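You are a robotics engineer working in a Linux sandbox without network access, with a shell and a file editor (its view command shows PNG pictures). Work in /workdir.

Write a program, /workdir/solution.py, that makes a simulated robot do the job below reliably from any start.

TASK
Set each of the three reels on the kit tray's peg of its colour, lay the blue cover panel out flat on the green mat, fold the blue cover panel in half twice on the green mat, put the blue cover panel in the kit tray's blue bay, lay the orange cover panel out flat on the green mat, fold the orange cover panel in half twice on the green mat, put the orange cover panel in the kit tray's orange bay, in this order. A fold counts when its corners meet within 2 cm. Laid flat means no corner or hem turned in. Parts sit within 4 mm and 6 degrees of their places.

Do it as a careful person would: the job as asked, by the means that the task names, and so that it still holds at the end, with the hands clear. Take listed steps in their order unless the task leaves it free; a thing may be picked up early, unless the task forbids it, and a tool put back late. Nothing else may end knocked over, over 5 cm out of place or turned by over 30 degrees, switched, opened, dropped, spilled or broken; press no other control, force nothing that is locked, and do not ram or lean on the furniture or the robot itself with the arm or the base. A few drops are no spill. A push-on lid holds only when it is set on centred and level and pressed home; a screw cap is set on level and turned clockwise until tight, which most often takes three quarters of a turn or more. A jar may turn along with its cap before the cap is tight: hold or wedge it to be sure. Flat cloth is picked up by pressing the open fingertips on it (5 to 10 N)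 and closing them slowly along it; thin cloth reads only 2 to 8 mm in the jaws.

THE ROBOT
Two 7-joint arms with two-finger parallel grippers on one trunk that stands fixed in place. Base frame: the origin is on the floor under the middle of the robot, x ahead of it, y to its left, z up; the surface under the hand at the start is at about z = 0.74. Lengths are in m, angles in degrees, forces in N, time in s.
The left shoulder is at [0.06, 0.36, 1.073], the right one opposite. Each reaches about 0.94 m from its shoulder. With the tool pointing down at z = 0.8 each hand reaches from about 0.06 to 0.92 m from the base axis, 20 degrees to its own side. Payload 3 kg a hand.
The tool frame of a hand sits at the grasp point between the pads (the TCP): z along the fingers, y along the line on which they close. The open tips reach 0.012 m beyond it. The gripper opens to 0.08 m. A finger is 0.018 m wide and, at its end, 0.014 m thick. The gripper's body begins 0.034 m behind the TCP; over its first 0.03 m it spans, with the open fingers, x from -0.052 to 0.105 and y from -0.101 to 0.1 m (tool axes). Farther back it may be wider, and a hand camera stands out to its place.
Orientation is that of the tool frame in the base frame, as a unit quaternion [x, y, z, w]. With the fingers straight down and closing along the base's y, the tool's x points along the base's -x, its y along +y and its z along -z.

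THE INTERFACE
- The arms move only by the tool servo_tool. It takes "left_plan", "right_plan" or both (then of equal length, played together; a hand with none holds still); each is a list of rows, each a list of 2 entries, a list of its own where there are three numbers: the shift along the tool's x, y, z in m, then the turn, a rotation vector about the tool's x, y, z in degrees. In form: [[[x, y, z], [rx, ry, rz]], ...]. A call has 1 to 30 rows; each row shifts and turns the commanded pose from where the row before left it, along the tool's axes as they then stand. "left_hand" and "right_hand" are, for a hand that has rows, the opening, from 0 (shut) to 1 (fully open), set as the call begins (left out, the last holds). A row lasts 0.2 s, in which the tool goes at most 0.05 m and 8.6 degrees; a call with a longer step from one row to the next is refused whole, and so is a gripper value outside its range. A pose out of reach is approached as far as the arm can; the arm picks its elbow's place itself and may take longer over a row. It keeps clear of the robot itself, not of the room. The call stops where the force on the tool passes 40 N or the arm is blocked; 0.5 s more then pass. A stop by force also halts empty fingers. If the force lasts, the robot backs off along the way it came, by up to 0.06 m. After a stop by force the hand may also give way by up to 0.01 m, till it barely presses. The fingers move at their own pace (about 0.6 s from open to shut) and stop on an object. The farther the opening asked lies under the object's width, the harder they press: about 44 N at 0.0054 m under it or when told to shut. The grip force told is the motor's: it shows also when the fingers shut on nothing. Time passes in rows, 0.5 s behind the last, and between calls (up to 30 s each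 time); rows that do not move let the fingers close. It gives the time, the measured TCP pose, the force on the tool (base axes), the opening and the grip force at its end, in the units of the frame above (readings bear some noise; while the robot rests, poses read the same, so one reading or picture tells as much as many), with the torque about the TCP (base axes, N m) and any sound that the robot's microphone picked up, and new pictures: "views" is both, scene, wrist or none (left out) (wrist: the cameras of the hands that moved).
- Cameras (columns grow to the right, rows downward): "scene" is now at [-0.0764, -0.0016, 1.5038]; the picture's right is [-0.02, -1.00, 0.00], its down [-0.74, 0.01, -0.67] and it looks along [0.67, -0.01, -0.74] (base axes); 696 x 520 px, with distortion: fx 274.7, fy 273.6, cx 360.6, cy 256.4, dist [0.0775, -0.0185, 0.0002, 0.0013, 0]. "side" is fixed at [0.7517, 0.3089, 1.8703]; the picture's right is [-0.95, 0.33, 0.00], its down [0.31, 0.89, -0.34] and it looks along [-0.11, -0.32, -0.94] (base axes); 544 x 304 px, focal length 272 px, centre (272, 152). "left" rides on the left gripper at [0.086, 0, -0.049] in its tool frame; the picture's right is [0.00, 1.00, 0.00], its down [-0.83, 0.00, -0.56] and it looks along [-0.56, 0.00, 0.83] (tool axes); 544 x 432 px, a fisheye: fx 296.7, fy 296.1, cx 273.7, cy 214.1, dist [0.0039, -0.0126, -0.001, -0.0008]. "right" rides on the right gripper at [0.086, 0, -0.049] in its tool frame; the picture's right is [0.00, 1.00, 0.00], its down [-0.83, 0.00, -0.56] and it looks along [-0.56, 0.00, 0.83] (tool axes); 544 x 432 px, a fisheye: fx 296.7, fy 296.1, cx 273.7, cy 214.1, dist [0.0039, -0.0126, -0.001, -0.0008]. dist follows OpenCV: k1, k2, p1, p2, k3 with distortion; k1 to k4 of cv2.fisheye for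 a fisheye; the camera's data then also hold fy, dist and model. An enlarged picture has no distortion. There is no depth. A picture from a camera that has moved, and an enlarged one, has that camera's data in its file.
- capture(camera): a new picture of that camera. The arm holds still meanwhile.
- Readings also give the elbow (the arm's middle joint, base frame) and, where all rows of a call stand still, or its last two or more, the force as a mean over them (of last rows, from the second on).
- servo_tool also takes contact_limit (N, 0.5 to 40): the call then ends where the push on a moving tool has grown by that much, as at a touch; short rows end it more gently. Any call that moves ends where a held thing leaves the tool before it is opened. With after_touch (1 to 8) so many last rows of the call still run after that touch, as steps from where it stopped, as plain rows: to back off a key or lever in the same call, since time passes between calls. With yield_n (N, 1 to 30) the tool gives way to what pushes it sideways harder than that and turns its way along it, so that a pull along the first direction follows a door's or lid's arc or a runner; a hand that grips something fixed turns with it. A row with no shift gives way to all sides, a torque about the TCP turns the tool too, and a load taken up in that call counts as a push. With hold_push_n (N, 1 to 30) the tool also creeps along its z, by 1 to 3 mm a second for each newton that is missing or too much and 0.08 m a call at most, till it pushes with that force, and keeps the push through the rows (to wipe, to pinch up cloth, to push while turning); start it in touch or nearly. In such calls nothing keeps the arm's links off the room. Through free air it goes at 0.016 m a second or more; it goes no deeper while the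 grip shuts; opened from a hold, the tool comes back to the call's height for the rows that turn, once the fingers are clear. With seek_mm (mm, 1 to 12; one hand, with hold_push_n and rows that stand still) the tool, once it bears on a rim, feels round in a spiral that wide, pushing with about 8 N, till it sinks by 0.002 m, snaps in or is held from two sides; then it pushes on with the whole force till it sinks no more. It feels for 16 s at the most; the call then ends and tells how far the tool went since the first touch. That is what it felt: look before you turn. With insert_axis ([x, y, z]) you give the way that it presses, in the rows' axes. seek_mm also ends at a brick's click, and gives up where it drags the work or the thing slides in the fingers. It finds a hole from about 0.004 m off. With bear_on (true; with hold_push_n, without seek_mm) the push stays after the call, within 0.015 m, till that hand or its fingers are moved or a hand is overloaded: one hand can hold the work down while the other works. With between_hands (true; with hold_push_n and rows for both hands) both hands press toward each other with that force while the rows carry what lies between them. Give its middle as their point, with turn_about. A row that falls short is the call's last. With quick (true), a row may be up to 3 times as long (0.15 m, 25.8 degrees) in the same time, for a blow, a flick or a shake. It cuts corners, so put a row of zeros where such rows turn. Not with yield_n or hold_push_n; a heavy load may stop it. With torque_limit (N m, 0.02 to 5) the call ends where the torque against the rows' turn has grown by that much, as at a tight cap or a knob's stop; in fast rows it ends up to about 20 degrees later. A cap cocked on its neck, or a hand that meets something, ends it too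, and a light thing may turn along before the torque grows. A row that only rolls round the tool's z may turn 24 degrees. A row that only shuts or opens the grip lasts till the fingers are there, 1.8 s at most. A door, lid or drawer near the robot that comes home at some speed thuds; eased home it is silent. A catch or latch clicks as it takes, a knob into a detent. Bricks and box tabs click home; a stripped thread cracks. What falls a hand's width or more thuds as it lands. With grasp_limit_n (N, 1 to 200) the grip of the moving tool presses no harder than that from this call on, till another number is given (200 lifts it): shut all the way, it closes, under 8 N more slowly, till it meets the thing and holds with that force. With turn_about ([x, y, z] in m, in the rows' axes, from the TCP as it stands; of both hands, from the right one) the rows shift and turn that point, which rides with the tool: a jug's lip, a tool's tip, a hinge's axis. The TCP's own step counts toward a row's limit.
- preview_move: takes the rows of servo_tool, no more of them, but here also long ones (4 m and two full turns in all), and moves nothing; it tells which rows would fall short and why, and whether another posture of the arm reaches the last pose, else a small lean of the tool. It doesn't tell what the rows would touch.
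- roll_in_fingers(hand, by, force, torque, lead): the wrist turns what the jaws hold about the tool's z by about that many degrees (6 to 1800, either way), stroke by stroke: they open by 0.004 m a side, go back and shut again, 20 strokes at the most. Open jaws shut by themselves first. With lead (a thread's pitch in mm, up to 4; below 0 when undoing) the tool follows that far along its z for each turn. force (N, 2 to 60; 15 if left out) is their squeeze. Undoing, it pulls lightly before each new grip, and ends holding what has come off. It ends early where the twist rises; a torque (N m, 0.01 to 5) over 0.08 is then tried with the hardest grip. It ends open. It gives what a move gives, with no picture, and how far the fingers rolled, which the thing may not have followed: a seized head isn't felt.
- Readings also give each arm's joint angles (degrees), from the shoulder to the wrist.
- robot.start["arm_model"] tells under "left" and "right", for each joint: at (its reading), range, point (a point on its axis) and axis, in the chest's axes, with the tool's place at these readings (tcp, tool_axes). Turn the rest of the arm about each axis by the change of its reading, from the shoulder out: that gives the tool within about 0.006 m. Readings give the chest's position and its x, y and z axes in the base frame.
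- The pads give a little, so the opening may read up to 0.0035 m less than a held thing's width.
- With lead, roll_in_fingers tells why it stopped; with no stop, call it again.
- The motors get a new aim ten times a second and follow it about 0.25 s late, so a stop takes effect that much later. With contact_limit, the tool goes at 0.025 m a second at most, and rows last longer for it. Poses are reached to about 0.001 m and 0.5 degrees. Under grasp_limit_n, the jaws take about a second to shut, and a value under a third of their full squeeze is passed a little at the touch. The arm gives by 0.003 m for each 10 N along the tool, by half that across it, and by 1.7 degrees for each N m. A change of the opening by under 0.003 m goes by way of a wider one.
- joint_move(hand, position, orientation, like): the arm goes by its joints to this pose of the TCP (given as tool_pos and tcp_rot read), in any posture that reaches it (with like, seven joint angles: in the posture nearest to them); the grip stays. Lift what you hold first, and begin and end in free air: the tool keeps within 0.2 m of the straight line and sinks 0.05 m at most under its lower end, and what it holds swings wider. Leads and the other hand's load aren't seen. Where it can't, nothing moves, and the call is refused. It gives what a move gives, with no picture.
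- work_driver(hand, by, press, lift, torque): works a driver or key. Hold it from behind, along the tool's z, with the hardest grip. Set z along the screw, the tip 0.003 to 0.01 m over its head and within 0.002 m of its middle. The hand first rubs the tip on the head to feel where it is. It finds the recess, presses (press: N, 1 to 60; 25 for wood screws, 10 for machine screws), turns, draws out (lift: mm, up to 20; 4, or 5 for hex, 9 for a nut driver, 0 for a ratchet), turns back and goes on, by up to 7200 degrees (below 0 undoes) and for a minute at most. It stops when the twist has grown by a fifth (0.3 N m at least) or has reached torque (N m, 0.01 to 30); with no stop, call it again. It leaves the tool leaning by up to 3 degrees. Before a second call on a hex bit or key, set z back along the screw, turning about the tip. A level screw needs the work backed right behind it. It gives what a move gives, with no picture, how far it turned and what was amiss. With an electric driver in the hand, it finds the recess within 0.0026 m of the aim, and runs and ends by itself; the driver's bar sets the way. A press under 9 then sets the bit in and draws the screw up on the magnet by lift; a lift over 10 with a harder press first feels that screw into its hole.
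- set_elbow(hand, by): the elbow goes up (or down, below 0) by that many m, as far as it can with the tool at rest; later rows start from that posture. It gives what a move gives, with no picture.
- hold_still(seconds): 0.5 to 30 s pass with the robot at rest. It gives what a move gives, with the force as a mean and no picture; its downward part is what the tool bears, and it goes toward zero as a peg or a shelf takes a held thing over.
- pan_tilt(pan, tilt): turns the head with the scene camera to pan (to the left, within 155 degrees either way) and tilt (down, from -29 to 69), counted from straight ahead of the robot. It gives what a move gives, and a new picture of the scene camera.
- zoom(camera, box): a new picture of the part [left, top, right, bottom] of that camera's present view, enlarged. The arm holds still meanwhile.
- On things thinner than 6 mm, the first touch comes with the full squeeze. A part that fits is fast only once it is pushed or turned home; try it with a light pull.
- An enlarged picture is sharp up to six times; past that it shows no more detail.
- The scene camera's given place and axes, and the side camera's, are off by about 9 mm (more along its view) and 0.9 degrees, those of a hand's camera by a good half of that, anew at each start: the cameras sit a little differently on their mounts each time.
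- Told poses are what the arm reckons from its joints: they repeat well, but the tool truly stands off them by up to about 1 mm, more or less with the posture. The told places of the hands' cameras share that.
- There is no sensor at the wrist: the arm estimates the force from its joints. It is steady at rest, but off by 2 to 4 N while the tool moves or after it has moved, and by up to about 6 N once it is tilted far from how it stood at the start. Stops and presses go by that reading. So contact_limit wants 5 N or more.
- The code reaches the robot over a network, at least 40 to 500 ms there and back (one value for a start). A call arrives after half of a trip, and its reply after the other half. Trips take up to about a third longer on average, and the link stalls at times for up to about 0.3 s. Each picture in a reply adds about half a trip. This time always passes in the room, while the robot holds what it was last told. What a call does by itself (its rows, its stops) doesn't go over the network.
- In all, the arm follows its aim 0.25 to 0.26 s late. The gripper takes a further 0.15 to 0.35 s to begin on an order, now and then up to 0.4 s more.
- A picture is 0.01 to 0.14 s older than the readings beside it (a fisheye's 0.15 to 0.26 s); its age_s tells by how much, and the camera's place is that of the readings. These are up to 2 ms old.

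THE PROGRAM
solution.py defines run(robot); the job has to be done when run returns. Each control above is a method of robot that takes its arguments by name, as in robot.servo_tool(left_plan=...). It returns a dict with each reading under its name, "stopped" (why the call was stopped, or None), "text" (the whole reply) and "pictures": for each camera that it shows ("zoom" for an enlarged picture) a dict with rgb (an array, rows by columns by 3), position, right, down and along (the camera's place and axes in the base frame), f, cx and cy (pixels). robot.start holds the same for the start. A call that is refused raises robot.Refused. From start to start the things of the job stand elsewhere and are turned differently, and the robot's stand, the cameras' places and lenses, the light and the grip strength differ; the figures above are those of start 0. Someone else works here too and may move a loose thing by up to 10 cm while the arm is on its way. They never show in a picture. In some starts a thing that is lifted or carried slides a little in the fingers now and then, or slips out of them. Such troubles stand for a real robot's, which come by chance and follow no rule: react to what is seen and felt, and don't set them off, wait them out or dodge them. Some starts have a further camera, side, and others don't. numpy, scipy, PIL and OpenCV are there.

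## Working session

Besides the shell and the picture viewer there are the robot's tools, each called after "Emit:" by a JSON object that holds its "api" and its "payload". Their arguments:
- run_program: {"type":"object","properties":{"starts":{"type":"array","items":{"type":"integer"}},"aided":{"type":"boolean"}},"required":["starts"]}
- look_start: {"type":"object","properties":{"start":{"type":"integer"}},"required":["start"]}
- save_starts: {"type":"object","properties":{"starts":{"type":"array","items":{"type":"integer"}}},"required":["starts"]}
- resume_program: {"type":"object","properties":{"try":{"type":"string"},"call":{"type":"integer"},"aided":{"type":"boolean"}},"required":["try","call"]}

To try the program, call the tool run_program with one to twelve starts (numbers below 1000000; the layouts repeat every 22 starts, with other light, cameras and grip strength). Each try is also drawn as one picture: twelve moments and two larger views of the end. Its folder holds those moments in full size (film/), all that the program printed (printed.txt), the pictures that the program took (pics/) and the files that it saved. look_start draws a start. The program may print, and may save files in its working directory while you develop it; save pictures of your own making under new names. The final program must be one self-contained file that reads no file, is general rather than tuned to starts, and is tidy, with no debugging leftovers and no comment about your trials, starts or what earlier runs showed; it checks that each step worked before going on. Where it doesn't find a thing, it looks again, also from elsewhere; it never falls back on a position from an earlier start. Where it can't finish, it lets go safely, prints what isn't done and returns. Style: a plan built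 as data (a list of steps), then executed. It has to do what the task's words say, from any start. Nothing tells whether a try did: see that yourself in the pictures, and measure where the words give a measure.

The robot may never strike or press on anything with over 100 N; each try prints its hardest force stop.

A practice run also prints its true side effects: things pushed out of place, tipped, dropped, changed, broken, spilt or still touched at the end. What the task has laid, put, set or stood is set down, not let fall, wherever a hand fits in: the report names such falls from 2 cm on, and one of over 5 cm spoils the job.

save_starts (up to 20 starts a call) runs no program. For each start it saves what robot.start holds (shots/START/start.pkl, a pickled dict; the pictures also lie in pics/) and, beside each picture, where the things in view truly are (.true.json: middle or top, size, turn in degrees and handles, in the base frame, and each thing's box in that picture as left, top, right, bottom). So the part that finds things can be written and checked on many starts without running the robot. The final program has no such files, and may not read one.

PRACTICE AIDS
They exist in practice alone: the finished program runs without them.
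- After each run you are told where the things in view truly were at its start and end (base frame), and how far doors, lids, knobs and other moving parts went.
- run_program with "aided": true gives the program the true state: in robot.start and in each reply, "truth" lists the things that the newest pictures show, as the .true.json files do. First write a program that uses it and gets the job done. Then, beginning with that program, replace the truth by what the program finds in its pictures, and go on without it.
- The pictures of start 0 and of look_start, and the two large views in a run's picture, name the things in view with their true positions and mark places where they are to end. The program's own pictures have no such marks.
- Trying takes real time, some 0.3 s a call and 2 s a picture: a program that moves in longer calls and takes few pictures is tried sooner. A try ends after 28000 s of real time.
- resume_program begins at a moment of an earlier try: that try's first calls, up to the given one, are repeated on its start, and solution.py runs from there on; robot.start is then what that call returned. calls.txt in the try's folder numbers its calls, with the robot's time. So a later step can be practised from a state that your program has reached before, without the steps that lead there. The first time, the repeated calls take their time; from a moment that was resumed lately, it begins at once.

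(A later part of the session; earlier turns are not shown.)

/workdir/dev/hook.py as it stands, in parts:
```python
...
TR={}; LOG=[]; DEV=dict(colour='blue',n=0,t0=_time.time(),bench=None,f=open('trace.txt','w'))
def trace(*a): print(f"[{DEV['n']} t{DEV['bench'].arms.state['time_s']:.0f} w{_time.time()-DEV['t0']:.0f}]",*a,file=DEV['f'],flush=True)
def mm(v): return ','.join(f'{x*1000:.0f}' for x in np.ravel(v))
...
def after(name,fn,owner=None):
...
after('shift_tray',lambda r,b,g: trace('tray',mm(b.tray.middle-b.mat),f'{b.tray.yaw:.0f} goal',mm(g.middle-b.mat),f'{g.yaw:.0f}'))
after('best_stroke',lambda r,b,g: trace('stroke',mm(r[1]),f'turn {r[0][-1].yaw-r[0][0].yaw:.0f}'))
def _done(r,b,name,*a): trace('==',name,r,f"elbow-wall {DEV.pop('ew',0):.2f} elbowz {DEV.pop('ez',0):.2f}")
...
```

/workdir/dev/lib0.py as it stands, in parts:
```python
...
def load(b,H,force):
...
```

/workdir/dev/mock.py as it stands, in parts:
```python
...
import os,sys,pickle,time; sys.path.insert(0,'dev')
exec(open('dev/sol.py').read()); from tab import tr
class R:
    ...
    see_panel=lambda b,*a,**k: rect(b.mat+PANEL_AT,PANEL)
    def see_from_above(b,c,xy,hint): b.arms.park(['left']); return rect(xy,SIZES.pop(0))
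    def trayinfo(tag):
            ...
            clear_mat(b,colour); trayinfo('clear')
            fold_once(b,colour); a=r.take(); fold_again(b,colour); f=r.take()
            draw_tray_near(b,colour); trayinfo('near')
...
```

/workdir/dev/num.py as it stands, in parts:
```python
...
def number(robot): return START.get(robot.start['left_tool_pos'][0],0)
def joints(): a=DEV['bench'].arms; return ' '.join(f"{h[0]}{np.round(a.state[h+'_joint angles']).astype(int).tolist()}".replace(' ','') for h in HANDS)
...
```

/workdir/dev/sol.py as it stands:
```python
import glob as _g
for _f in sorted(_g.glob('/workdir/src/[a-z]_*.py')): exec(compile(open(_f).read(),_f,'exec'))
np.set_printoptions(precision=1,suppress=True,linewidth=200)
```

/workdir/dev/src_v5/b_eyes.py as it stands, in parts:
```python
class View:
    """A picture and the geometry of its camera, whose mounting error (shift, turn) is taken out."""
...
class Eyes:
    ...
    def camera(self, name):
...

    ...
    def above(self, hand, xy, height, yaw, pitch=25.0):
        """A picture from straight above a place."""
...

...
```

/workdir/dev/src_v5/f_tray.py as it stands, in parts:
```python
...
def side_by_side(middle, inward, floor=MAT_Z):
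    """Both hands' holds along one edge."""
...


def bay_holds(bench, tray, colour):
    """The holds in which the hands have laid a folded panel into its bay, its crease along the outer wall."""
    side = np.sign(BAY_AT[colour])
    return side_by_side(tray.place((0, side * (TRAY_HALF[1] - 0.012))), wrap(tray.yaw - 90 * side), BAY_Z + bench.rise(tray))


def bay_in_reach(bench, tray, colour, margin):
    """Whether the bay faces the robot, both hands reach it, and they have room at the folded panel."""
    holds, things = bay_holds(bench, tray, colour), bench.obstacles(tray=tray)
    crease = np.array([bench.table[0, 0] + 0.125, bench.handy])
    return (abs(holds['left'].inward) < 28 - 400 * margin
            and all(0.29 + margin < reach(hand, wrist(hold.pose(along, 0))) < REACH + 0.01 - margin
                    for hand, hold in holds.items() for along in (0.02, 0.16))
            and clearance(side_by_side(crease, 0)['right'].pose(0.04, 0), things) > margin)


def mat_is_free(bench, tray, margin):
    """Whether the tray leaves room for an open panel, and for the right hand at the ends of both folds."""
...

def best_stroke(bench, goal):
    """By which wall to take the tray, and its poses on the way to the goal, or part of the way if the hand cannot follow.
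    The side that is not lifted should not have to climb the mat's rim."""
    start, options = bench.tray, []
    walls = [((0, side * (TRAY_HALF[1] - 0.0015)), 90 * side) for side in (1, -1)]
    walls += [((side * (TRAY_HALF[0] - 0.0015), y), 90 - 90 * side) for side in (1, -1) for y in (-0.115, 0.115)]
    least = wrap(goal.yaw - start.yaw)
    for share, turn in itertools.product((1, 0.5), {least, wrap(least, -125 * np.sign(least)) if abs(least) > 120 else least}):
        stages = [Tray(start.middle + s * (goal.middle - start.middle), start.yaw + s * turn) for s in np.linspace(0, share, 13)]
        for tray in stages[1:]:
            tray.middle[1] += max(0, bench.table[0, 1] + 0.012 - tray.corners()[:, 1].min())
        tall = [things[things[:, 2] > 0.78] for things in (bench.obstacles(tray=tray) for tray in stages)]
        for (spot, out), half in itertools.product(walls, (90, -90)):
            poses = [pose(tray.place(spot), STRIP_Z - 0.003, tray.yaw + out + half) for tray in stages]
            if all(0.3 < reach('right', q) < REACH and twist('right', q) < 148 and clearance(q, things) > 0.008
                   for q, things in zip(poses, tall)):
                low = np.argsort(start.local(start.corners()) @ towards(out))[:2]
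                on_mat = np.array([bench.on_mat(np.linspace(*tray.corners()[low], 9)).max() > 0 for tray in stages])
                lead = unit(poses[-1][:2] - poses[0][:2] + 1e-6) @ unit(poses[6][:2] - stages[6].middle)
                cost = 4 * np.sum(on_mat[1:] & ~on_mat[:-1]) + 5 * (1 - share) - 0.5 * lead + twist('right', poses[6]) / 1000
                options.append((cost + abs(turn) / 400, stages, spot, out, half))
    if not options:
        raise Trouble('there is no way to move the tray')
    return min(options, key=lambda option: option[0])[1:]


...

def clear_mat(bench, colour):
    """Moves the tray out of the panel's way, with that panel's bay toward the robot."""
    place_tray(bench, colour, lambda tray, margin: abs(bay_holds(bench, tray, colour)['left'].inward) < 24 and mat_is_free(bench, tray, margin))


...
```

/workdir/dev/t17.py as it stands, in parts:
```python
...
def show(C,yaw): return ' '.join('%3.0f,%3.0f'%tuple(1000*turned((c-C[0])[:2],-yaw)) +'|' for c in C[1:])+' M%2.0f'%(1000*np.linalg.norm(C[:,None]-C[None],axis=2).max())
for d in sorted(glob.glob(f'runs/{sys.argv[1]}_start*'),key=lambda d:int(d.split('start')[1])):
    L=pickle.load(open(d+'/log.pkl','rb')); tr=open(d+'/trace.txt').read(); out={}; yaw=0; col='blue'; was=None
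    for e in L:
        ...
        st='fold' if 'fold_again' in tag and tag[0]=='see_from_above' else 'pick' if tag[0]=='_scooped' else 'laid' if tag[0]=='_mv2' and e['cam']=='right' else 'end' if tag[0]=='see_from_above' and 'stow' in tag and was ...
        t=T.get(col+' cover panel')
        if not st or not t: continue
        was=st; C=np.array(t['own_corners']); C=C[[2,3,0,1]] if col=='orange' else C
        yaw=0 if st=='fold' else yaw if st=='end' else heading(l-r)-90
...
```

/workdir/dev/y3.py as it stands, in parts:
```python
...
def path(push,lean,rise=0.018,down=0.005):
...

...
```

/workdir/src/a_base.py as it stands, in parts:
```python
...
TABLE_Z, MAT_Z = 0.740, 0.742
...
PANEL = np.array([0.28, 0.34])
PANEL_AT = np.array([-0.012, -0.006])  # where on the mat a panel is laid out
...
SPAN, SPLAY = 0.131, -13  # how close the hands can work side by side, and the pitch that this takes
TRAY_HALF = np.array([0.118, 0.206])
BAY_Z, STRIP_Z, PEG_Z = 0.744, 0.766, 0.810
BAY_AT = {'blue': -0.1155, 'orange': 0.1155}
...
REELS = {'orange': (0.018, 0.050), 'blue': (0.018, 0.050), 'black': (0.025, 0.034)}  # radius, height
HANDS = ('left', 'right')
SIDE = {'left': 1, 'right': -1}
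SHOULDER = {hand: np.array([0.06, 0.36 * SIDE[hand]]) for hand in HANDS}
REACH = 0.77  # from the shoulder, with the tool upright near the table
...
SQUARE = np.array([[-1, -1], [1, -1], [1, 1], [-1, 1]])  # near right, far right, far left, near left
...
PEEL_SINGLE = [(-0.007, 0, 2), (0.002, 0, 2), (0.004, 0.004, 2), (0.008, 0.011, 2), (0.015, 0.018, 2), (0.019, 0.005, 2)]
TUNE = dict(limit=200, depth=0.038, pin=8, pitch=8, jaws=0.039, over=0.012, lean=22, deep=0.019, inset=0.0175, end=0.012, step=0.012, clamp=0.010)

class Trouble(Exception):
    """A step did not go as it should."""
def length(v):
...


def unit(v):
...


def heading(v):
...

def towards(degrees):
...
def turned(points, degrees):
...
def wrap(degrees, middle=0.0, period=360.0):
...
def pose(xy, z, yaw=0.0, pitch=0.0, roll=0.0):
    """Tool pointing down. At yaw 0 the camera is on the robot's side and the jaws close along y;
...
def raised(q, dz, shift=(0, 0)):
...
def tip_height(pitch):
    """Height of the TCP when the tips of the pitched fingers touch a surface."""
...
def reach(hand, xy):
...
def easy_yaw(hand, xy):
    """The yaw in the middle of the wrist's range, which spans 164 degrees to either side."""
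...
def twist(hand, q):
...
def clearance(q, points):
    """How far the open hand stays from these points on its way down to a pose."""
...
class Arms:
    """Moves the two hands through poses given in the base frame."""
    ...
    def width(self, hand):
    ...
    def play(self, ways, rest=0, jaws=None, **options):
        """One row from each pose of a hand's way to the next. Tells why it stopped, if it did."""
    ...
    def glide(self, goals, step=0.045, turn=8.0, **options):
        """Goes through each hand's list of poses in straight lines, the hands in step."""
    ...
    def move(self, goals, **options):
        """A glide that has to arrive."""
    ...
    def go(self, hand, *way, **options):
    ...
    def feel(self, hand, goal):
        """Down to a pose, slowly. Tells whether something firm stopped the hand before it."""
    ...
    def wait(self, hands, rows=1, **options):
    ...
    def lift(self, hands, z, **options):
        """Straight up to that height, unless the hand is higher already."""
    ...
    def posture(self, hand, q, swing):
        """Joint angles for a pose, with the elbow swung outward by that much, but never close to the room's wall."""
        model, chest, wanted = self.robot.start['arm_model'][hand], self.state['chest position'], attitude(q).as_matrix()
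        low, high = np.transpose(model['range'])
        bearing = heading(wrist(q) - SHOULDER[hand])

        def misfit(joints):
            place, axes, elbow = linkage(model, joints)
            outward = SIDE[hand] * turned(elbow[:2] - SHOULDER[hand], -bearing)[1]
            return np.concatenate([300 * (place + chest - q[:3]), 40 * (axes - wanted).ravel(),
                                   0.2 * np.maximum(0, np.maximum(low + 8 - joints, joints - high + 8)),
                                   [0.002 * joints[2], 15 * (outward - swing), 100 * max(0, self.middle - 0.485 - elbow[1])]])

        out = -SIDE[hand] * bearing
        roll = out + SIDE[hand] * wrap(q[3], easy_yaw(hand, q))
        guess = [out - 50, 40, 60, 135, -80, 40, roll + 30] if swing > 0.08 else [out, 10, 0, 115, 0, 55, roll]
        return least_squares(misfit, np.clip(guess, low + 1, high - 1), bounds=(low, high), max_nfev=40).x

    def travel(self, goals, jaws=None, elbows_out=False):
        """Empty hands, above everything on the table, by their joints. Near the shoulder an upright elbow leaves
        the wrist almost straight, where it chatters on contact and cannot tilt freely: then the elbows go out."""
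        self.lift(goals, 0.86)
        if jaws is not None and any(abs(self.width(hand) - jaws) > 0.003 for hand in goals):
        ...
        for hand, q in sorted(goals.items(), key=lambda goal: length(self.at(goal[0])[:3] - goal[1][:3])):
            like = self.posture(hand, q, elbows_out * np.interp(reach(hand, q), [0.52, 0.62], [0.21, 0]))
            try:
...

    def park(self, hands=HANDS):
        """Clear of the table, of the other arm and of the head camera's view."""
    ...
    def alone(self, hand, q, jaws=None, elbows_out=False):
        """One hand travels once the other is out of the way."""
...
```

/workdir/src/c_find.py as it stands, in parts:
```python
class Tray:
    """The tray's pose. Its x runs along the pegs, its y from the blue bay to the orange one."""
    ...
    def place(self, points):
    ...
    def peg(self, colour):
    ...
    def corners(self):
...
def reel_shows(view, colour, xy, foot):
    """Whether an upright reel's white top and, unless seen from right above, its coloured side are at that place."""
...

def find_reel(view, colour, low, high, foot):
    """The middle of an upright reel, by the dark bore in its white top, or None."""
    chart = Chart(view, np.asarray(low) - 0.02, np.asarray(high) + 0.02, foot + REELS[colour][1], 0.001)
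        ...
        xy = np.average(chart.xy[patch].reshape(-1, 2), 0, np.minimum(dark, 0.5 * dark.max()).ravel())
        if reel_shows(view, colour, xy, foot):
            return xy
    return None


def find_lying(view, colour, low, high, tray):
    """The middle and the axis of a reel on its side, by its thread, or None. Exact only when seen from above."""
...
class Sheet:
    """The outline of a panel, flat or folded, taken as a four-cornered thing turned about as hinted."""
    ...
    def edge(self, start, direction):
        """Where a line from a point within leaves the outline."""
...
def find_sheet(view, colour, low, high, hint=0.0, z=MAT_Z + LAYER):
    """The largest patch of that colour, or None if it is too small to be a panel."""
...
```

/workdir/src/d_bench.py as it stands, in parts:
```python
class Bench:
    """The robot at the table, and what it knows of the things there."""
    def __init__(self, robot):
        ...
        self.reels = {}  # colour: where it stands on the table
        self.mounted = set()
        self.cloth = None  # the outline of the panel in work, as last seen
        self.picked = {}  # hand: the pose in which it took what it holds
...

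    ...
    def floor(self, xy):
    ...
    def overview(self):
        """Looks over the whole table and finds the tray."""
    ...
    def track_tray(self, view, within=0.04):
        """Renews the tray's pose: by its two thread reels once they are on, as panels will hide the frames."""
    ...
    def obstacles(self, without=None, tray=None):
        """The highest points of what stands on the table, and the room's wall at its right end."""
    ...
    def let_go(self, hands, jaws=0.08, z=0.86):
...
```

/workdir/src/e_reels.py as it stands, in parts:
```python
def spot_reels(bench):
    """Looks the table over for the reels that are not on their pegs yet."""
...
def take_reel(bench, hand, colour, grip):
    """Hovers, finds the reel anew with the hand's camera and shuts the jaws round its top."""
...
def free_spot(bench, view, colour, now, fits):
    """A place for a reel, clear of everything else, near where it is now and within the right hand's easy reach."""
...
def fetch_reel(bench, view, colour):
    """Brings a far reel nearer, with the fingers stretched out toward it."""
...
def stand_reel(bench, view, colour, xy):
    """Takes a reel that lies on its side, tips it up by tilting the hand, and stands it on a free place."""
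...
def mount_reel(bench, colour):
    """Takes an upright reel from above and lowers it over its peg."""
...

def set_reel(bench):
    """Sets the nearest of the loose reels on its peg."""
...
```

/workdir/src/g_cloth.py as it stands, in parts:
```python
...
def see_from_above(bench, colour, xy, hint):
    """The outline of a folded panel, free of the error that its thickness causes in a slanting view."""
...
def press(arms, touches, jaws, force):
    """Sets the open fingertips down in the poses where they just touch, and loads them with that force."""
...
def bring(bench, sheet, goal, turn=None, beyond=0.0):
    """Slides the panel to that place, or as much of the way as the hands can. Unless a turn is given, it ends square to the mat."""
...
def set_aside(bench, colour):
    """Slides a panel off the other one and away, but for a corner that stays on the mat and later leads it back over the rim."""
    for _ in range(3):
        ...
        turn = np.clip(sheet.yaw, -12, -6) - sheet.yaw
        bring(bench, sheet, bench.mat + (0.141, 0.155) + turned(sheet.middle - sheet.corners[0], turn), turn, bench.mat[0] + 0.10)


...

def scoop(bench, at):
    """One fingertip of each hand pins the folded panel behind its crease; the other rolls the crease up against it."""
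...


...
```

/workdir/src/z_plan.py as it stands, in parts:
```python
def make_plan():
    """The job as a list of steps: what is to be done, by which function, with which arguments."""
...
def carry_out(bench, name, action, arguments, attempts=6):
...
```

```bash
cd /workdir && cp -r src dev/src_v6 && cat > dev/t18.py <<'E'
import sys,pickle,glob,re; sys.path.insert(0,'dev')
exec(open('dev/sol.py').read())
for d in sorted(glob.glob(f'runs/{sys.argv[1]}_start*'),key=lambda d:int(d.split('start')[1])):
    L=pickle.load(open(d+'/log.pkl','rb')); k=0
    for e in L:
        if e['tag'][0]=='see_from_above' and 'fold_once' in e['tag']:
            col=('blue','orange')[k]; k+=1; p=dict(e['pic']); p['rgb']=cv2.imread(d+'/'+e['file'])[...,::-1].copy(); v=View(p,e['errors']['right']); mat=e['mat']
            s=find_sheet(v,col,mat-.3,mat+.3,0,MAT_Z+.003); far,near=s.corners[2:]; along=unit(far-near); rim=mat[0]-.19
            holds=side_by_side(np.array([rim,near[1]-0.021-SPAN/2]),0,TABLE_Z); o=''
            for hand,h in holds.items():
                hem=s.edge(h.edge+(.05,0),180); m=(near+far-2*hem)@along; a=length(s.edge(hem+.2*along,heading(along))-hem); o+=f' {hand[0]} over {1000*(rim-hem[0]):.0f} mir {1000*m:.0f} acr {1000*a:.0f}'
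            C=np.array([t for t in e['truth'] if t['name']==col+' cover panel'][0]['own_corners']); C=C[[2,3,0,1]] if col=='orange' else C
            print(d.split('start')[1],col[0],o,'| near seen-c0',np.round(1000*(near-C[0,:2])),'far seen-c2',np.round(1000*(far-C[2,:2])),'c0 over %.0f c1 over %.0f'%(1000*(rim-C[0,0]),1000*(rim-C[1,0])),'ang %.1f'%heading(along))
E
python3 dev/t18.py 075; cat dev/mock.py | head -60
```

```text
0 b  l over 20 mir 283 acr 284 r over 14 mir 272 acr 288 | near seen-c0 [ 3. -4.] far seen-c2 [ 1. -1.] c0 over 23 c1 over 19 ang 0.2
0 o  l over 18 mir 286 acr 287 r over 10 mir 299 acr 283 | near seen-c0 [ 1. -1.] far seen-c2 [-2. -1.] c0 over 21 c1 over 15 ang 6.2
1 b  l over 20 mir 283 acr 283 r over 12 mir 270 acr 285 | near seen-c0 [ 5. -3.] far seen-c2 [-1.  2.] c0 over 24 c1 over 19 ang 0.8
4 b  l over 21 mir 268 acr 265 r over 22 mir 286 acr 277 | near seen-c0 [14. -4.] far seen-c2 [-3. -0.] c0 over 32 c1 over 26 ang 3.5
4 o  l over 20 mir 290 acr 289 r over 11 mir 298 acr 283 | near seen-c0 [-1.  1.] far seen-c2 [-3. -0.] c0 over 19 c1 over 12 ang 5.6
6 b  l over 20 mir 283 acr 283 r over 12 mir 270 acr 286 | near seen-c0 [ 4. -2.] far seen-c2 [-2.  1.] c0 over 23 c1 over 18 ang 0.8
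9 b  l over 19 mir 282 acr 284 r over 11 mir 268 acr 284 | near seen-c0 [ 4. -4.] far seen-c2 [ 0. -0.] c0 over 24 c1 over 17 ang 0.4
9 o  l over 19 mir 290 acr 288 r over 9 mir 299 acr 283 | near seen-c0 [ 2. -1.] far seen-c2 [ 0. -1.] c0 over 21 c1 over 15 ang 6.2
10 b  l over 19 mir 285 acr 286 r over 12 mir 270 acr 284 | near seen-c0 [ 4. -4.] far seen-c2 [-3. -1.] c0 over 22 c1 over 13 ang -0.2
10 o  l over 16 mir 288 acr 287 r over 9 mir 300 acr 282 | near seen-c0 [ 1. -3.] far seen-c2 [-3. -2.] c0 over 18 c1 over 11 ang 5.8
12 b  l over 19 mir 283 acr 285 r over 10 mir 267 acr 283 | near seen-c0 [ 2. -4.] far seen-c2 [ 0. -0.] c0 over 22 c1 over 15 ang 0.4
13 b  l over 19 mir 283 acr 287 r over 10 mir 266 acr 286 | near seen-c0 [ 2. -2.] far seen-c2 [-2.  1.] c0 over 22 c1 over 15 ang 0.2
13 o  l over 19 mir 289 acr 287 r over 11 mir 298 acr 282 | near seen-c0 [1. 1.] far seen-c2 [-2.  0.] c0 over 20 c1 over 12 ang 5.7
16 b  l over 20 mir 281 acr 284 r over 11 mir 266 acr 285 | near seen-c0 [ 3. -1.] far seen-c2 [-1.  1.] c0 over 24 c1 over 18 ang 0.6
19 b  l over 19 mir 279 acr 281 r over 11 mir 260 acr 284 | near seen-c0 [ 3. -3.] far seen-c2 [-1. -2.] c0 over 22 c1 over 16 ang -0.6
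19 o  l over 18 mir 287 acr 286 r over 11 mir 296 acr 283 | near seen-c0 [ 1. -2.] far seen-c2 [-2. -2.] c0 over 20 c1 over 14 ang 5.0
21 b  l over 19 mir 283 acr 285 r over 12 mir 260 acr 284 | near seen-c0 [ 5. -2.] far seen-c2 [-4.  7.] c0 over 21 c1 over 13 ang -1.9
21 o  l over 17 mir 287 acr 286 r over 8 mir 297 acr 281 | near seen-c0 [ 2. -2.] far seen-c2 [-1. -1.] c0 over 20 c1 over 14 ang 6.1
# dry run of the cloth steps with ideal kinematics, for all layouts
import os,sys,pickle,time; sys.path.insert(0,'dev')
exec(open('dev/sol.py').read()); from tab import tr
class R:
    class Refused(Exception): pass
    def __init__(s,st): s.start=st; s.s={k:v for k,v in st.items() if k!='pictures'}; s.log=[]; s.calls=0; s.rows=0
    def servo_tool(s,**k):
        s.calls+=1; s.rows+=max(len(k.get(h+'_plan',[])) for h in HANDS)
        for h in HANDS:
            p=np.array(s.s[h+'_tool_pos']); q=Rotation.from_quat(s.s[h+'_tcp_rot']); m=3 if k.get('quick') else 1
            for d,r in k.get(h+'_plan',[]):
                assert length(d)<=0.05*m and length(r)<=8.6*m,(d,r)
                p=p+q.apply(d); q=q*Rotation.from_rotvec(r,degrees=True)
                yaw=heading(q.as_matrix()[:2,1])-90
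                s.log.append((h,reach(h,p-q.apply((0,0,.19))),abs(wrap(yaw-easy_yaw(h,p))),p[2]))
            s.s[h+'_tool_pos']=p; s.s[h+'_tcp_rot']=q.as_quat()
            if h+'_hand' in k: s.s[h+'_gripper_width']=max(0.002,k[h+'_hand']*.08)
            s.s[h+'_ft_force']=[0,0,6]
        return dict(s.s,stopped=None)
    def joint_move(s,hand,position,orientation,like): s.s[hand+'_tool_pos']=position; s.s[hand+'_tcp_rot']=orientation; return dict(s.s,stopped=None)
    def take(s):
        o=' '.join(f"{h[0]}{min(l[1] for l in L):.2f}-{max(l[1] for l in L):.2f}/{max(l[2] for l in L):.0f}" for h in HANDS for L in [[l for l in s.log if l[0]==h and l[3]<1.0]] if L); s.log=[]; return o
def rect(c,size,yaw=0):
    C=c+turned(np.array(size)/2*SQUARE,yaw); return Sheet(np.concatenate([np.linspace(a,b,200,endpoint=False) for a,b in zip(C,np.roll(C,-1,0))]))
CNT=[0]; _st=shift_tray
def shift_tray(b,g):
    CNT[0]+=1
    if os.environ.get('V'): print('  stroke',np.round((b.tray.middle-b.mat)*100),round(wrap(b.tray.yaw)),'->',np.round((g.middle-b.mat)*100),round(g.yaw))
    _st(b,g)
for n in map(int,sys.argv[1:]) if sys.argv[1:] else range(22):
    d=tr(n); r=R(pickle.load(open(f'shots/{n}/start.pkl','rb'))); b=Bench(r); m=np.array(d['green mat']['top'][:2]); b.eyes.calibrate=lambda rise: m; b.find_mat()
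    b.arms.posture=lambda *a: np.zeros(7)
    c=np.array(d['kit tray']['centre'][:2]); o=np.array(d["kit tray's orange bay"]['top'][:2]); b.tray=home=Tray(c,heading(o-c)-90); b.mounted=set(REELS)
    b.overview=lambda: b.arms.park(); b.eyes.camera=lambda h: None; b.track_tray=lambda v: False
    t0=time.time(); b.tray_home=home; out=f"{n} mat {b.mat*100} tray {np.round((home.middle-b.mat)*100)} {wrap(home.yaw):.0f}"; r.take()
    see_panel=lambda b,*a,**k: rect(b.mat+PANEL_AT,PANEL)
    def see_from_above(b,c,xy,hint): b.arms.park(['left']); return rect(xy,SIZES.pop(0))
    def trayinfo(tag):
        global out
        out+=f" [{tag} {CNT[0]} {np.round((b.tray.middle-b.mat)*100).astype(int)} {wrap(b.tray.yaw):.0f}]"; CNT[0]=0; r.take()
    try:
        for colour in BAY_AT:
            SIZES=[(.292,.172),(.145,.172),(.145,.172),(.145,.172)]
            clear_mat(b,colour); trayinfo('clear')
            fold_once(b,colour); a=r.take(); fold_again(b,colour); f=r.take()
            draw_tray_near(b,colour); trayinfo('near')
            stow(b,colour)
            out+=f' {r.take()}\n   '
        return_tray(b); trayinfo('back')
    except Trouble as e: out+=f' TROUBLE {e}'; CNT[0]=0
    print(out,f'{time.time()-t0:.1f}s',flush=True)
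```

```bash
cd /workdir && python3 - <<'E'
import re
def sub(f,a,b,n=1):
    s=open(f).read(); assert s.count(a)>=1,(f,a); open(f,'w').write(s.replace(a,b) if n==0 else s.replace(a,b,n))
# --- base
sub('src/a_base.py',"TUNE = dict(limit=200, depth=0.038, pin=8, pitch=8, jaws=0.039, over=0.012, lean=22, deep=0.019, inset=0.0175, end=0.012, step=0.012, clamp=0.010)",
"TUNE = dict(depth=0.030, pin=8, pitch=8, jaws=0.039, over=0.012, lean=19, deep=0.017, inset=0.0175, end=0.012, step=0.012, clamp=0.010, swing=0.28, advance=0.004)")
sub('src/a_base.py',"        low, high = np.transpose(model['range'])\n","        low, high = np.transpose(model['range'])\n        low[1] = 0 if swing > 0.08 else low[1]\n")
sub('src/a_base.py',"np.interp(reach(hand, q), [0.52, 0.62], [0.21, 0])","np.interp(reach(hand, q), [0.47, 0.53, 0.62], [TUNE['swing'], 0.21, 0])")
# --- bench
sub('src/d_bench.py',"        self.mounted = set()\n","        self.mounted, self.stowed = set(), set()\n        self.tray_lag = 0.0  # by how many degrees the tray stays behind a turning hand\n")
# --- tray
s=open('src/f_tray.py').read()
a=s.index('def best_stroke'); b=s.index('def clear_mat')
s=s[:a]+'''def tray_stroke(bench, goal, turn, share, spot, out):
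    """The tray's poses on its way to the goal, held at that spot of a wall, and how hard that way is.
    It keeps off the room's wall even if it lags, and its low side should neither climb the mat's rim nor twist the grip."""
    start, stages = bench.tray, [bench.tray]
    for s in np.linspace(0, share, 13)[1:]:
        tray = Tray(start.middle + s * (goal.middle - start.middle), start.yaw + s * turn)
        lagging = [tray.place(spot) + turned(TRAY_HALF * SQUARE - spot, tray.yaw - lag * np.clip(s * turn / 4, -22, 22)) for lag in (0, 0.5, 1)]
        tray.middle[1] += max(0, bench.table[0, 1] + 0.004 - np.min(lagging, (0, 1))[1])
        stages.append(tray)
    low = (TRAY_HALF * SQUARE)[np.argsort(SQUARE @ towards(out))[:2]]
    on_mat = np.array([bench.on_mat(tray.place(np.linspace(*low, 9))).max() > 0 for tray in stages])
    torque = np.mean([turned(stages[-1].place(foot) - stages[-1].place(spot), 90)
                      @ unit(stages[-1].place(foot) - stages[-2].place(foot) + 1e-9) for foot in (*low, -spot)])
    return stages, 4 * np.sum(on_mat[1:] & ~on_mat[:-1]) + 3 * abs(torque) + 5 * (1 - share) + abs(turn) / 400


def best_stroke(bench, goal):
    """By which wall to take the tray, and its poses on the way to the goal, or part of the way if the hand cannot follow."""
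    least, options = wrap(goal.yaw - bench.tray.yaw), []
    walls = [((0, np.sign(y) * (TRAY_HALF[1] - 0.0015)), 90 * np.sign(y)) for colour, y in BAY_AT.items() if colour not in bench.stowed]
    walls += [((side * (TRAY_HALF[0] - 0.0015), y), 90 - 90 * side) for side in (1, -1) for y in (-0.165, -0.115, 0.115, 0.165)]
    turns = {least, wrap(least, -125 * np.sign(least)) if abs(least) > 120 else least}
    for share, turn, (spot, out) in itertools.product((1, 0.5), turns, walls):
        stages, cost = tray_stroke(bench, goal, turn, share, np.array(spot), out)
        options += [(cost, stages, spot, out, half) for half in (90, -90)]
    for _, stages, spot, out, half in sorted(options, key=lambda option: option[0]):
        lead = np.clip(2 * (stages[-1].yaw - stages[0].yaw), -bench.tray_lag, bench.tray_lag) * np.minimum(1, np.arange(13) / 4)
        poses = [pose(tray.place(spot), STRIP_Z - 0.003, tray.yaw + out + half + ahead) for tray, ahead in zip(stages, lead)]
        if all(0.3 < reach('right', q) < REACH and twist('right', q) < 148 for q in poses) and all(
                clearance(q, things[things[:, 2] > 0.78]) > 0.008 for q, things in zip(poses, (bench.obstacles(tray=tray) for tray in stages))):
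            return poses, spot, out, half
    raise Trouble('there is no way to move the tray')


def shift_tray(bench, goal):
    """Takes the tray by a wall, lifts that side a little and draws the tray toward the goal."""
    arms = bench.arms
    poses, spot, out, half = best_stroke(bench, goal)
    arms.alone('right', raised(poses[0], 0.16), jaws=0.02)
    bench.track_tray(bench.eyes.camera('right'))
    grip, outside = pose(bench.tray.place(spot), poses[0][2], bench.tray.yaw + out + half), 0.004 * towards(bench.tray.yaw + out)
    arms.go('right', raised(grip, 0.025, outside))
    if arms.feel('right', raised(grip, 0, outside)):
        raise Trouble("the hand met something at the tray's wall")
    arms.go('right', grip, rest=2, jaws=0, grasp_limit_n=200)
    if not 0.0008 < arms.width('right') < 0.007:
        raise Trouble("the jaws missed the tray's wall")
    arms.glide({'right': [raised(q, 0.007) for q in [grip] + poses[1:]]}, step=0.02, turn=5)
    end = arms.at('right')
    arms.glide({'right': [pose(end, grip[2], end[3])]}, step=0.005)
    bench.let_go(['right'], jaws=arms.width('right') + 0.009)
    yaw = end[3] - out - half
    bench.tray = Tray(end[:2] - turned(spot, yaw), yaw)
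    bench.overview()
    bench.tray_lag = min(18.0, abs(wrap(yaw - bench.tray.yaw)))


def place_tray(bench, colour, suits):
    """Unless it suits as it stands, moves the tray to the nearest place that does, best one that suits the whole panel's work."""
    bench.overview()
    facing = 90 * np.sign(BAY_AT[colour])
    for _ in range(6):
        if suits(bench.tray, 0.004):
            return
        turns = (*range(-16, 17, 8), np.clip(wrap(bench.tray.yaw - facing), -19, 19))
        places = [Tray(bench.mat + (x, y), facing + turn) for x, y, turn in
                  itertools.product(np.arange(-0.02, 0.21, 0.02), np.arange(-0.44, -0.15, 0.01), turns)]
        places = sorted((tray for tray in places if np.all(tray.corners() > np.maximum(bench.table[0] + (-0.04, 0.004), (0.26, -1)))),
                        key=bench.tray.apart)
        ideal = (tray for tray in places if bay_in_reach(bench, tray, colour, 0.018) and mat_is_free(bench, tray, 0.018) and suits(tray, 0.018))
        goal = next(itertools.chain(ideal, (tray for tray in places if suits(tray, 0.018))), None)
        if goal is None:
            break
        shift_tray(bench, goal)
    raise Trouble('the tray does not stand where it is needed')


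'''+s[b:]
s=s.replace("tray.place((0, side * (TRAY_HALF[1] - 0.012)))","tray.place((0, side * (TRAY_HALF[1] - 0.003)))").replace("for along in (0.02, 0.16)","for along in (0.03, 0.175)")
s=s.replace('"""The holds in which the hands have laid a folded panel into its bay, its crease along the outer wall."""','"""The holds for laying a folded panel into its bay, counted from the outer wall."""')
open('src/f_tray.py','w').write(s)
# --- cloth
s=open('src/g_cloth.py').read()
s=s.replace('''    """Slides a panel off the other one and away, but for a corner that stays on the mat and later leads it back over the rim."""''',
'''    """Slides a panel off the other one and away. If its near corner lies on the mat, it stays there, to lead it back over the rim."""''')
s=s.replace('''        bring(bench, sheet, bench.mat + (0.141, 0.155) + turned(sheet.middle - sheet.corners[0], turn), turn, bench.mat[0] + 0.10)''',
'''        corner = bench.mat + (0.141, 0.155 if bench.on_mat(sheet.corners[0]) > 0.004 else 0.23)
        bring(bench, sheet, corner + turned(sheet.middle - sheet.corners[0], turn), turn, bench.mat[0] + 0.10)''')
a=s.index('def scoop')
s=s[:a]+'''def scoop(bench, holds):
    """One fingertip of each hand pins the folded panel behind its crease; the other rolls the crease up against it."""
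    arms, depth = bench.arms, TUNE['depth']
    gaps = np.linspace(depth + 0.008, 0.010, 9)
    at = lambda hand, up, gap: holds[hand].pose(depth - gap, up, 0, gap)
    touches = {hand: at(hand, 0.003, gaps[0]) for hand in HANDS}
    arms.travel({hand: raised(q, 0.11, (0, 0.05 * SIDE[hand])) for hand, q in touches.items()}, jaws=gaps[0])
    press(arms, touches, gaps[0], TUNE['pin'])
    bench.picked.update(touches)
    sunk = {hand: arms.at(hand)[2] - q[2] + 0.003 for hand, q in touches.items()}
    for wide, gap in zip(gaps[:-1], gaps[1:]):
        arms.play({hand: [at(hand, sunk[hand], wide), at(hand, sunk[hand], gap)] for hand in HANDS}, jaws=gap, grasp_limit_n=200)
    arms.play({hand: [at(hand, sunk[hand], 0.010), at(hand, sunk[hand], 0.010 - 2 * TUNE['advance'])] for hand in HANDS}, rest=3, jaws=0)
    if not all(0.0012 < arms.width(hand) < 0.02 for hand in HANDS):
        raise Trouble('the fingers did not get hold of the cloth')


def stow(bench, colour):
    """Takes the folded panel by its second crease in both hands and trails it across its bay, from the pegs outward,
    far enough to draw all its layers straight."""
    arms = bench.arms
    packet = see_from_above(bench, colour, bench.cloth.middle, 0)
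    left, right = (packet.edge(packet.middle + side * SPAN / 2 * towards(packet.yaw + 90), packet.yaw + 180) for side in (1, -1))
    pick, drop = side_by_side((left + right) / 2, heading(left - right) - 90), bay_holds(bench, bench.tray, colour)
    end = TUNE['depth'] + 0.008

    def both(holds, *spots, **options):
        arms.move({hand: [hold.pose(*spot) for spot in spots] for hand, hold in holds.items()}, **options)

    arms.park(['right'])
    scoop(bench, pick)
    both(pick, (TUNE['depth'] + 0.002, 0.03), (0.055, 0.098), (0.08, 0.165), (0.08, 0.22), step=0.025)
    both(drop, (0.145, 0.22), step=0.025, rest=2)
    both(drop, (0.150, 0.141), (0.178, 0.138), (0.172, 0.124), (0.145, 0.104), (0.08, 0.048), (end + 0.012, 0.014), (end, 0.007), step=0.015, rest=1)
    both(drop, (end - 0.005, 0.007), jaws=0.014)
    bench.picked.clear()
    both(drop, (end - 0.007, 0.010), jaws=0.024)
    both(drop, (end - 0.007, 0.04), step=0.01)
    bench.stowed.add(colour)
    bench.cloth = see_from_above(bench, colour, bench.tray.place((0, BAY_AT[colour])), bench.tray.yaw + 90)
'''
open('src/g_cloth.py','w').write(s)
# --- reels: look again
sub('src/c_find.py','''def find_reel(view, colour, low, high, foot):
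    """The middle of an upright reel, by the dark bore in its white top, or None."""''','''def find_reel(view, colour, low, high, foot, others=()):
    """The middle of an upright reel, by the dark bore in its white top, or None. Those at the other places do not count."""''')
sub('src/c_find.py',"        if reel_shows(view, colour, xy, foot):\n            return xy","        if reel_shows(view, colour, xy, foot) and all(length(xy - other) > 0.03 for other in others):\n            return xy")
s=open('src/e_reels.py').read()
a=s.index('def set_reel')
s=s[:a]+'''def search_reel(bench, colour):
    """Looks for the last loose reel with a hand's camera, behind the tray's walls first. Gives where it lies, unless it stands."""
    places = [bench.tray.place((0, y)) for y in (0.09, -0.09)] + [bench.mat + (x, y) for x in (-0.05, 0.25) for y in (-0.35, 0, 0.35)]
    for xy in places:
        hand = min(HANDS, key=lambda hand: reach(hand, xy))
        over = SHOULDER[hand] + unit(xy - SHOULDER[hand]) * np.clip(reach(hand, xy), 0.45, 0.7)
        view = bench.eyes.above(hand, over, 0.30, heading(over - SHOULDER[hand]) - 90 * SIDE[hand])
        low, high = np.clip([xy - 0.22, xy + 0.22], *bench.table)
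        standing = find_reel(view, colour, low, high, MAT_Z, [bench.tray.peg(other) for other in bench.mounted])
        if standing is not None:
            bench.reels[colour] = standing
            return None
        lying = find_lying(view, colour, low, high, bench.tray)
        if lying:
            return lying
    raise Trouble(f'the {colour} reel is not to be seen')


def set_reel(bench):
    """Sets the nearest of the loose reels on its peg. One that has fallen over is stood up first."""
    view = spot_reels(bench)
    for colour in sorted(REELS.keys() - bench.mounted - bench.reels.keys()):
        lying = find_lying(view, colour, *bench.table, bench.tray) or not bench.reels and search_reel(bench, colour)
        if lying:
            stand_reel(bench, view, colour, lying[0])
            view = spot_reels(bench)
    if not bench.reels:
        raise Trouble('no reel stands on the table')
    colour = min(bench.reels, key=lambda c: reach('right', bench.reels[c]))
    while reach('right', bench.reels[colour]) > REACH:
        fetch_reel(bench, view, colour)
    mount_reel(bench, colour)
'''
open('src/e_reels.py','w').write(s)
E
sed -i "s/after('best_stroke',lambda r,b,g: trace('stroke',mm(r\[1\]),f'turn {r\[0\]\[-1\].yaw-r\[0\]\[0\].yaw:.0f}'))/after('best_stroke',lambda r,b,g: trace('stroke',mm(r[1]),f'turn {r[0][-1][3]-r[0][0][3]:.0f} lag {b.tray_lag:.0f}'))/" dev/hook.py; grep -n "best_stroke" dev/hook.py; time python3 dev/mock.py 2>&1 | cut -c1-150
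```

```text
71:after('best_stroke',lambda r,b,g: trace('stroke',mm(r[1]),f'turn {r[0][-1][3]-r[0][0][3]:.0f} lag {b.tray_lag:.0f}'))
0 mat [59.   1.5] tray [  7. -40.] 120 [clear 3 [ 10 -39] -109] TROUBLE the tray does not stand where it is needed 7.0s
1 mat [ 44.  -13.5] tray [ 13. -23.] -99 [clear 1 [ 14 -36] -99] [near 1 [  8 -24] -90] l0.42-0.76/22 r0.31-0.46/61
    [clear 1 [  8 -33] 90] [near 1 [  8 -24] 90] l0.42-0.76/22 r0.31-0.46/61
    [back 1 [ 13 -23] -99] 5.9s
2 mat [44.   6.5] tray [ 12. -39.] 68 [clear 2 [ 12 -42] -82] [near 0 [ 12 -42] -82] l0.41-0.76/28 r0.37-0.50/67
    [clear 2 [ 12 -42] 98] [near 0 [ 12 -42] 98] l0.41-0.76/28 r0.37-0.50/67
    [back 1 [ 12 -39] 68] 1.6s
3 mat [54.  -3.5] tray [  1. -18.] -3 [clear 1 [ -2 -33] -90] [near 0 [ -2 -33] -90] l0.50-0.75/21 r0.31-0.55/59
    [clear 2 [ -2 -33] 90] [near 0 [ -2 -33] 90] l0.50-0.75/21 r0.31-0.55/59
    [back 2 [  1 -18] -3] 1.5s
4 mat [49.   1.5] tray [ 12. -40.] 113 [clear 2 [  6 -36] -90] [near 0 [  6 -36] -90] l0.45-0.75/18 r0.33-0.51/55
    [clear 2 [  6 -36] 90] [near 0 [  6 -36] 90] l0.45-0.75/18 r0.33-0.51/55
    [back 1 [ 12 -40] 113] 1.6s
5 mat [54.  -3.5] tray [  5. -35.] 96 [clear 1 [ -2 -33] -90] [near 0 [ -2 -33] -90] l0.50-0.75/21 r0.31-0.55/60
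    [clear 2 [ -2 -33] 90] [near 0 [ -2 -33] 90] l0.50-0.75/21 r0.31-0.55/59
    [back 1 [  5 -35] 96] 1.1s
6 mat [44.  -3.5] tray [ 16. -38.] -95 [clear 0 [ 16 -38] -95] [near 1 [  8 -34] -90] l0.41-0.76/22 r0.31-0.46/61
    [clear 2 [  8 -33] 90] [near 0 [  8 -33] 90] l0.41-0.75/21 r0.31-0.46/59
    [back 2 [ 16 -38] -95] 1.1s
7 mat [44.  -3.5] tray [  5. -37.] 106 [clear 2 [  6 -36] -82] [near 0 [  6 -36] -82] l0.41-0.76/33 r0.33-0.46/77
    [clear 2 [  6 -36] 98] [near 0 [  6 -36] 98] l0.41-0.76/33 r0.33-0.46/77
    [back 1 [  5 -37] 106] 1.1s
8 mat [54.  -3.5] tray [  6. -33.] -90 [clear 0 [  6 -33] -90] [near 1 [ -2 -33] -90] l0.50-0.75/21 r0.31-0.55/59
    [clear 2 [ -2 -33] 90] [near 0 [ -2 -33] 90] l0.50-0.75/21 r0.31-0.55/59
    [back 1 [  6 -33] -90] 0.9s
9 mat [49.   1.5] tray [ 16. -33.] -132 [clear 1 [  6 -36] -90] [near 0 [  6 -36] -90] l0.45-0.75/18 r0.33-0.51/55
    [clear 2 [  6 -36] 90] [near 0 [  6 -36] 90] l0.45-0.75/18 r0.33-0.51/55
    [back 2 [ 16 -33] -132] 1.9s
10 mat [59.  -8.5] tray [ 10. -29.] 91 [clear 3 [ 16 -39] -109] TROUBLE the tray does not stand where it is needed 6.3s
11 mat [49.   1.5] tray [  9. -41.] -100 [clear 0 [  9 -41] -100] [near 1 [  6 -37] -90] l0.45-0.76/19 r0.34-0.51/56
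    [clear 2 [  6 -36] 90] [near 0 [  6 -36] 90] l0.45-0.75/18 r0.33-0.51/55
    [back 2 [  9 -41] -100] 1.3s
12 mat [49.  -8.5] tray [ 15. -38.] -97 [clear 0 [ 15 -38] -97] [near 1 [  6 -27] -90] l0.45-0.76/19 r0.34-0.51/56
    [clear 1 [  6 -33] 90] [near 1 [  2 -30] 90] l0.45-0.76/23 r0.31-0.51/64
    [back 2 [ 15 -38] -97] 5.5s
13 mat [49.   1.5] tray [  5. -37.] -80 [clear 0 [  5 -37] -80] [near 0 [  5 -37] -80] l0.45-0.75/31 r0.36-0.51/71
    [clear 2 [  6 -36] 90] [near 0 [  6 -36] 90] l0.45-0.76/19 r0.33-0.51/55
    [back 1 [  5 -37] -80] 0.7s
14 mat [49.   1.5] tray [ 11. -41.] 92 [clear 2 [  6 -36] -90] [near 0 [  6 -36] -90] l0.45-0.75/18 r0.33-0.51/55
    [clear 2 [  6 -36] 90] [near 0 [  6 -36] 90] l0.45-0.75/18 r0.33-0.51/55
    [back 1 [ 11 -41] 92] 1.5s
15 mat [49.   1.5] tray [  1. -20.] -173 [clear 1 [  6 -36] -90] [near 0 [  6 -36] -90] l0.45-0.75/18 r0.33-0.51/55
    [clear 2 [  6 -36] 90] [near 0 [  6 -36] 90] l0.45-0.75/18 r0.33-0.51/55
    [back 2 [  1 -20] -173] 2.1s
16 mat [49.   1.5] tray [ 10. -37.] -98 [clear 0 [ 10 -37] -98] [near 1 [  6 -37] -90] l0.45-0.76/19 r0.34-0.51/56
    [clear 2 [  6 -36] 90] [near 0 [  6 -36] 90] l0.45-0.75/18 r0.33-0.51/55
    [back 2 [ 10 -37] -98] 1.2s
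17 mat [49.   1.5] tray [ 14. -36.] 113 [clear 2 [  6 -36] -90] [near 0 [  6 -36] -90] l0.45-0.75/18 r0.33-0.51/55
    [clear 2 [  6 -36] 90] [near 0 [  6 -36] 90] l0.45-0.75/18 r0.33-0.51/55
    [back 1 [ 14 -36] 113] 1.4s
18 mat [49.  -8.5] tray [  8. -38.] 93 [clear 1 [  8 -38] -106] [near 1 [  2 -30] -90] l0.45-0.76/23 r0.31-0.51/64
    [clear 3 [  6 -39] 71] [near 1 [  2 -30] 90] l0.45-0.76/23 r0.31-0.51/64
    [back 1 [  8 -38] 93] 6.6s
19 mat [54.  -3.5] tray [  8. -32.] 16 [clear 1 [ -2 -34] -90] [near 0 [ -2 -34] -90] l0.50-0.76/22 r0.31-0.55/61
    [clear 2 [ -2 -34] 90] [near 0 [ -2 -34] 90] l0.50-0.76/22 r0.31-0.55/61
    [back 2 [  8 -32] 16] 1.3s
20 mat [59.   1.5] tray [ 11. -41.] 117 [clear 3 [ 14 -39] -109] TROUBLE the tray does not stand where it is needed 5.9s
21 mat [49.   1.5] tray [ 16. -39.] -97 [clear 0 [ 16 -39] -97] [near 1 [  6 -37] -90] l0.45-0.76/19 r0.34-0.51/56
    [clear 2 [  6 -36] 90] [near 0 [  6 -36] 90] l0.45-0.75/18 r0.33-0.51/55
    [back 2 [ 16 -39] -97] 1.2s
real	0m59.639s
user	0m59.603s
sys	0m0.134s
```

```bash
cd /workdir && sed -i 's/< REACH + 0.01 - margin/< REACH + 0.02 - margin/' src/f_tray.py && python3 dev/mock.py 0 1 10 12 18 20 2>&1 | cut -c1-150
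cat > dev/z2.py <<'E'


def tell(*a): trace('>>',*a)
def rect(c,size,yaw=0):
    C=c+turned(np.array(size)/2*SQUARE,yaw); return Sheet(np.concatenate([np.linspace(a,b,200,endpoint=False) for a,b in zip(C,np.roll(C,-1,0))]))
def reel(c): t=TR.get({'black':'elastic reel'}.get(c,c+' thread reel')); return mm(np.array(t['centre'])-[*DEV['bench'].mat,.74]) if t else ''
_mount=mount_reel
def mount_reel(bench,colour):
    if colour in DEV['topple']:
        DEV['topple'].remove(colour); a=bench.arms; xy=bench.reels[colour]; things=bench.obstacles(without=colour); r,h=REELS[colour]
        view=bench.overview()
        g=max((pose(xy,bench.floor(xy)+h-0.006,heading(xy-SHOULDER['right'])+180+s,50) for s in (0,-20,-40,-60,-80)),key=lambda q:min(clearance(q,things),.02))
        to=free_spot(bench,view,colour,xy,lambda t:0.47<reach('right',t)<0.6 and bench.tray.gap(t)>0.12 and t[0]>bench.table[0,0]+0.12)
        g=take_reel(bench,'right',colour,g); d=pose(to,bench.floor(to)+r+0.014,g[3]-DEV['N']*37%150,-25)
        a.go('right',raised(g,.1),raised(d,.1),d); bench.let_go(['right']); bench.picked.clear(); raise Trouble('toppled')
    _mount(bench,colour)
_grasp=grasp_reel
def grasp_reel(bench,hand,colour,grip):
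    if grip[4]<0: tell('lying at',reel(colour),'grip',mm(grip[:3]-[*bench.mat,.74]),grip[3:].round())
    return _grasp(bench,hand,colour,grip)
after('stand_reel',lambda r,b,v,c,xy: (b.eyes.camera('right'),tell('stood',c,reel(c))))
def dry_pinch(bench,swing,pitch):
    arms=bench.arms; TUNE.update(swing=swing); m=bench.mat+PANEL_AT
    hs=lambda z:{h:pose(m-SIDE[h]*np.array([0.1225,0]),z,180,SIDE[h]*pitch) for h in HANDS}
    arms.travel(hs(0.87),jaws=0.039,elbows_out=True); res=[]
    for k in range(3):
        n=DEV['stops']
        try: press(arms,hs(MAT_Z+tip_height(pitch)),0.039,8)
        except Trouble: pass
        a=DEV['stops']-n; j=joints().split()[0]; arms.wait(HANDS,1,jaws=0,grasp_limit_n=12); res.append((a,DEV['stops']-n-a)); arms.lift(HANDS,0.78); arms.wait(HANDS,1,jaws=0.039,grasp_limit_n=200)
    tell('DRY',swing,pitch,f"r{reach('left',arms.at('left')):.2f}",res,j)
_c3=Arms.call
def _call3(self,control,**k):
    r=_c3(self,control,**k); DEV['stops']=DEV.get('stops',0)+bool(r.get('stopped')); return r
Arms.call=_call3
def run(robot):
    global see_panel,see_from_above
    bench=Bench(robot); N=DEV['N']=number(robot); DEV['topple']={3:{'black'},5:{'blue'},8:{'orange'},11:{'black'},14:{'blue'},18:{'black'}}.get(N,set()); plan=make_plan()
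    for step in plan[:5]: carry_out(bench,*step,4)
    if N in (1,2,7,16,21,13):
        for swing,pitch in ((0.21,8),(0.28,8),(0.31,8),(0.28,16)): carry_out(bench,'dry',dry_pinch,(swing,pitch),1)
    TUNE.update(swing=0.28); w=Arms.width; Arms.width=lambda s,h: max(0.002,w(s,h))
    see_panel=lambda b,*a,**k: rect(b.mat+PANEL_AT,PANEL); SIZES=[(.292,.172),(.145,.172),(.145,.172),(.145,.172)]
    def see_from_above(b,c,xy,hint):
        b.eyes.above('right',SHOULDER['right']+unit(xy-SHOULDER['right'])*min(reach('right',xy),0.7),0.28,wrap(hint+90,easy_yaw('right',xy),180))
        return rect(np.array([b.table[0,0]+0.128,b.handy]) if len(SIZES)==4 else xy,SIZES.pop(0))
    if N in (1,2,7,16,3,18):
        for step in plan[6:10]: carry_out(bench,*step,1)
    bench.stowed.add('blue'); carry_out(bench,*plan[10],2); bench.stowed.add('orange'); carry_out(bench,*plan[-1],2)
    bench.arms.park()
E
dev/build.sh dev/hook.py dev/num.py dev/z2.py
```

```text
0 mat [59.   1.5] tray [  7. -40.] 120 [clear 2 [ -2 -36] -90] [near 0 [ -2 -36] -90] l0.54-0.77/17 r0.35-0.60/54
    [clear 2 [ -2 -36] 90] [near 0 [ -2 -36] 90] l0.54-0.77/17 r0.35-0.60/54
    [back 1 [  7 -39] 120] 1.4s
1 mat [ 44.  -13.5] tray [ 13. -23.] -99 [clear 1 [ 14 -36] -99] [near 1 [  8 -25] -90] l0.42-0.77/22 r0.32-0.46/63
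    [clear 1 [  8 -33] 90] [near 1 [  8 -25] 90] l0.42-0.77/22 r0.32-0.46/63
    [back 1 [ 13 -23] -99] 6.8s
10 mat [59.  -8.5] tray [ 10. -29.] 91 [clear 3 [ 16 -39] -109] [near 1 [ -2 -26] -90] l0.54-0.77/17 r0.35-0.60/54
    [clear 1 [ -2 -33] 90] [near 1 [ -2 -26] 90] l0.54-0.77/17 r0.35-0.60/54
    [back 1 [ 10 -29] 91] 7.6s
12 mat [49.  -8.5] tray [ 15. -38.] -97 [clear 0 [ 15 -38] -97] [near 1 [  6 -28] -90] l0.45-0.77/19 r0.34-0.51/58
    [clear 1 [  6 -33] 90] [near 1 [  4 -29] 90] l0.45-0.77/21 r0.32-0.51/61
    [back 2 [ 15 -38] -97] 4.5s
18 mat [49.  -8.5] tray [  8. -38.] 93 [clear 1 [  8 -38] -106] [near 1 [  2 -31] -90] l0.45-0.77/23 r0.31-0.51/65
    [clear 3 [  6 -39] 71] [near 1 [  2 -31] 90] l0.45-0.77/23 r0.31-0.51/65
    [back 1 [  8 -38] 93] 9.3s
20 mat [59.   1.5] tray [ 11. -41.] 117 [clear 2 [ -2 -36] -90] [near 0 [ -2 -36] -90] l0.54-0.77/17 r0.35-0.60/54
    [clear 2 [ -2 -36] 90] [near 0 [ -2 -36] 90] l0.54-0.77/17 r0.35-0.60/54
    [back 1 [ 11 -40] 117] 2.2s
1458 solution.py
```

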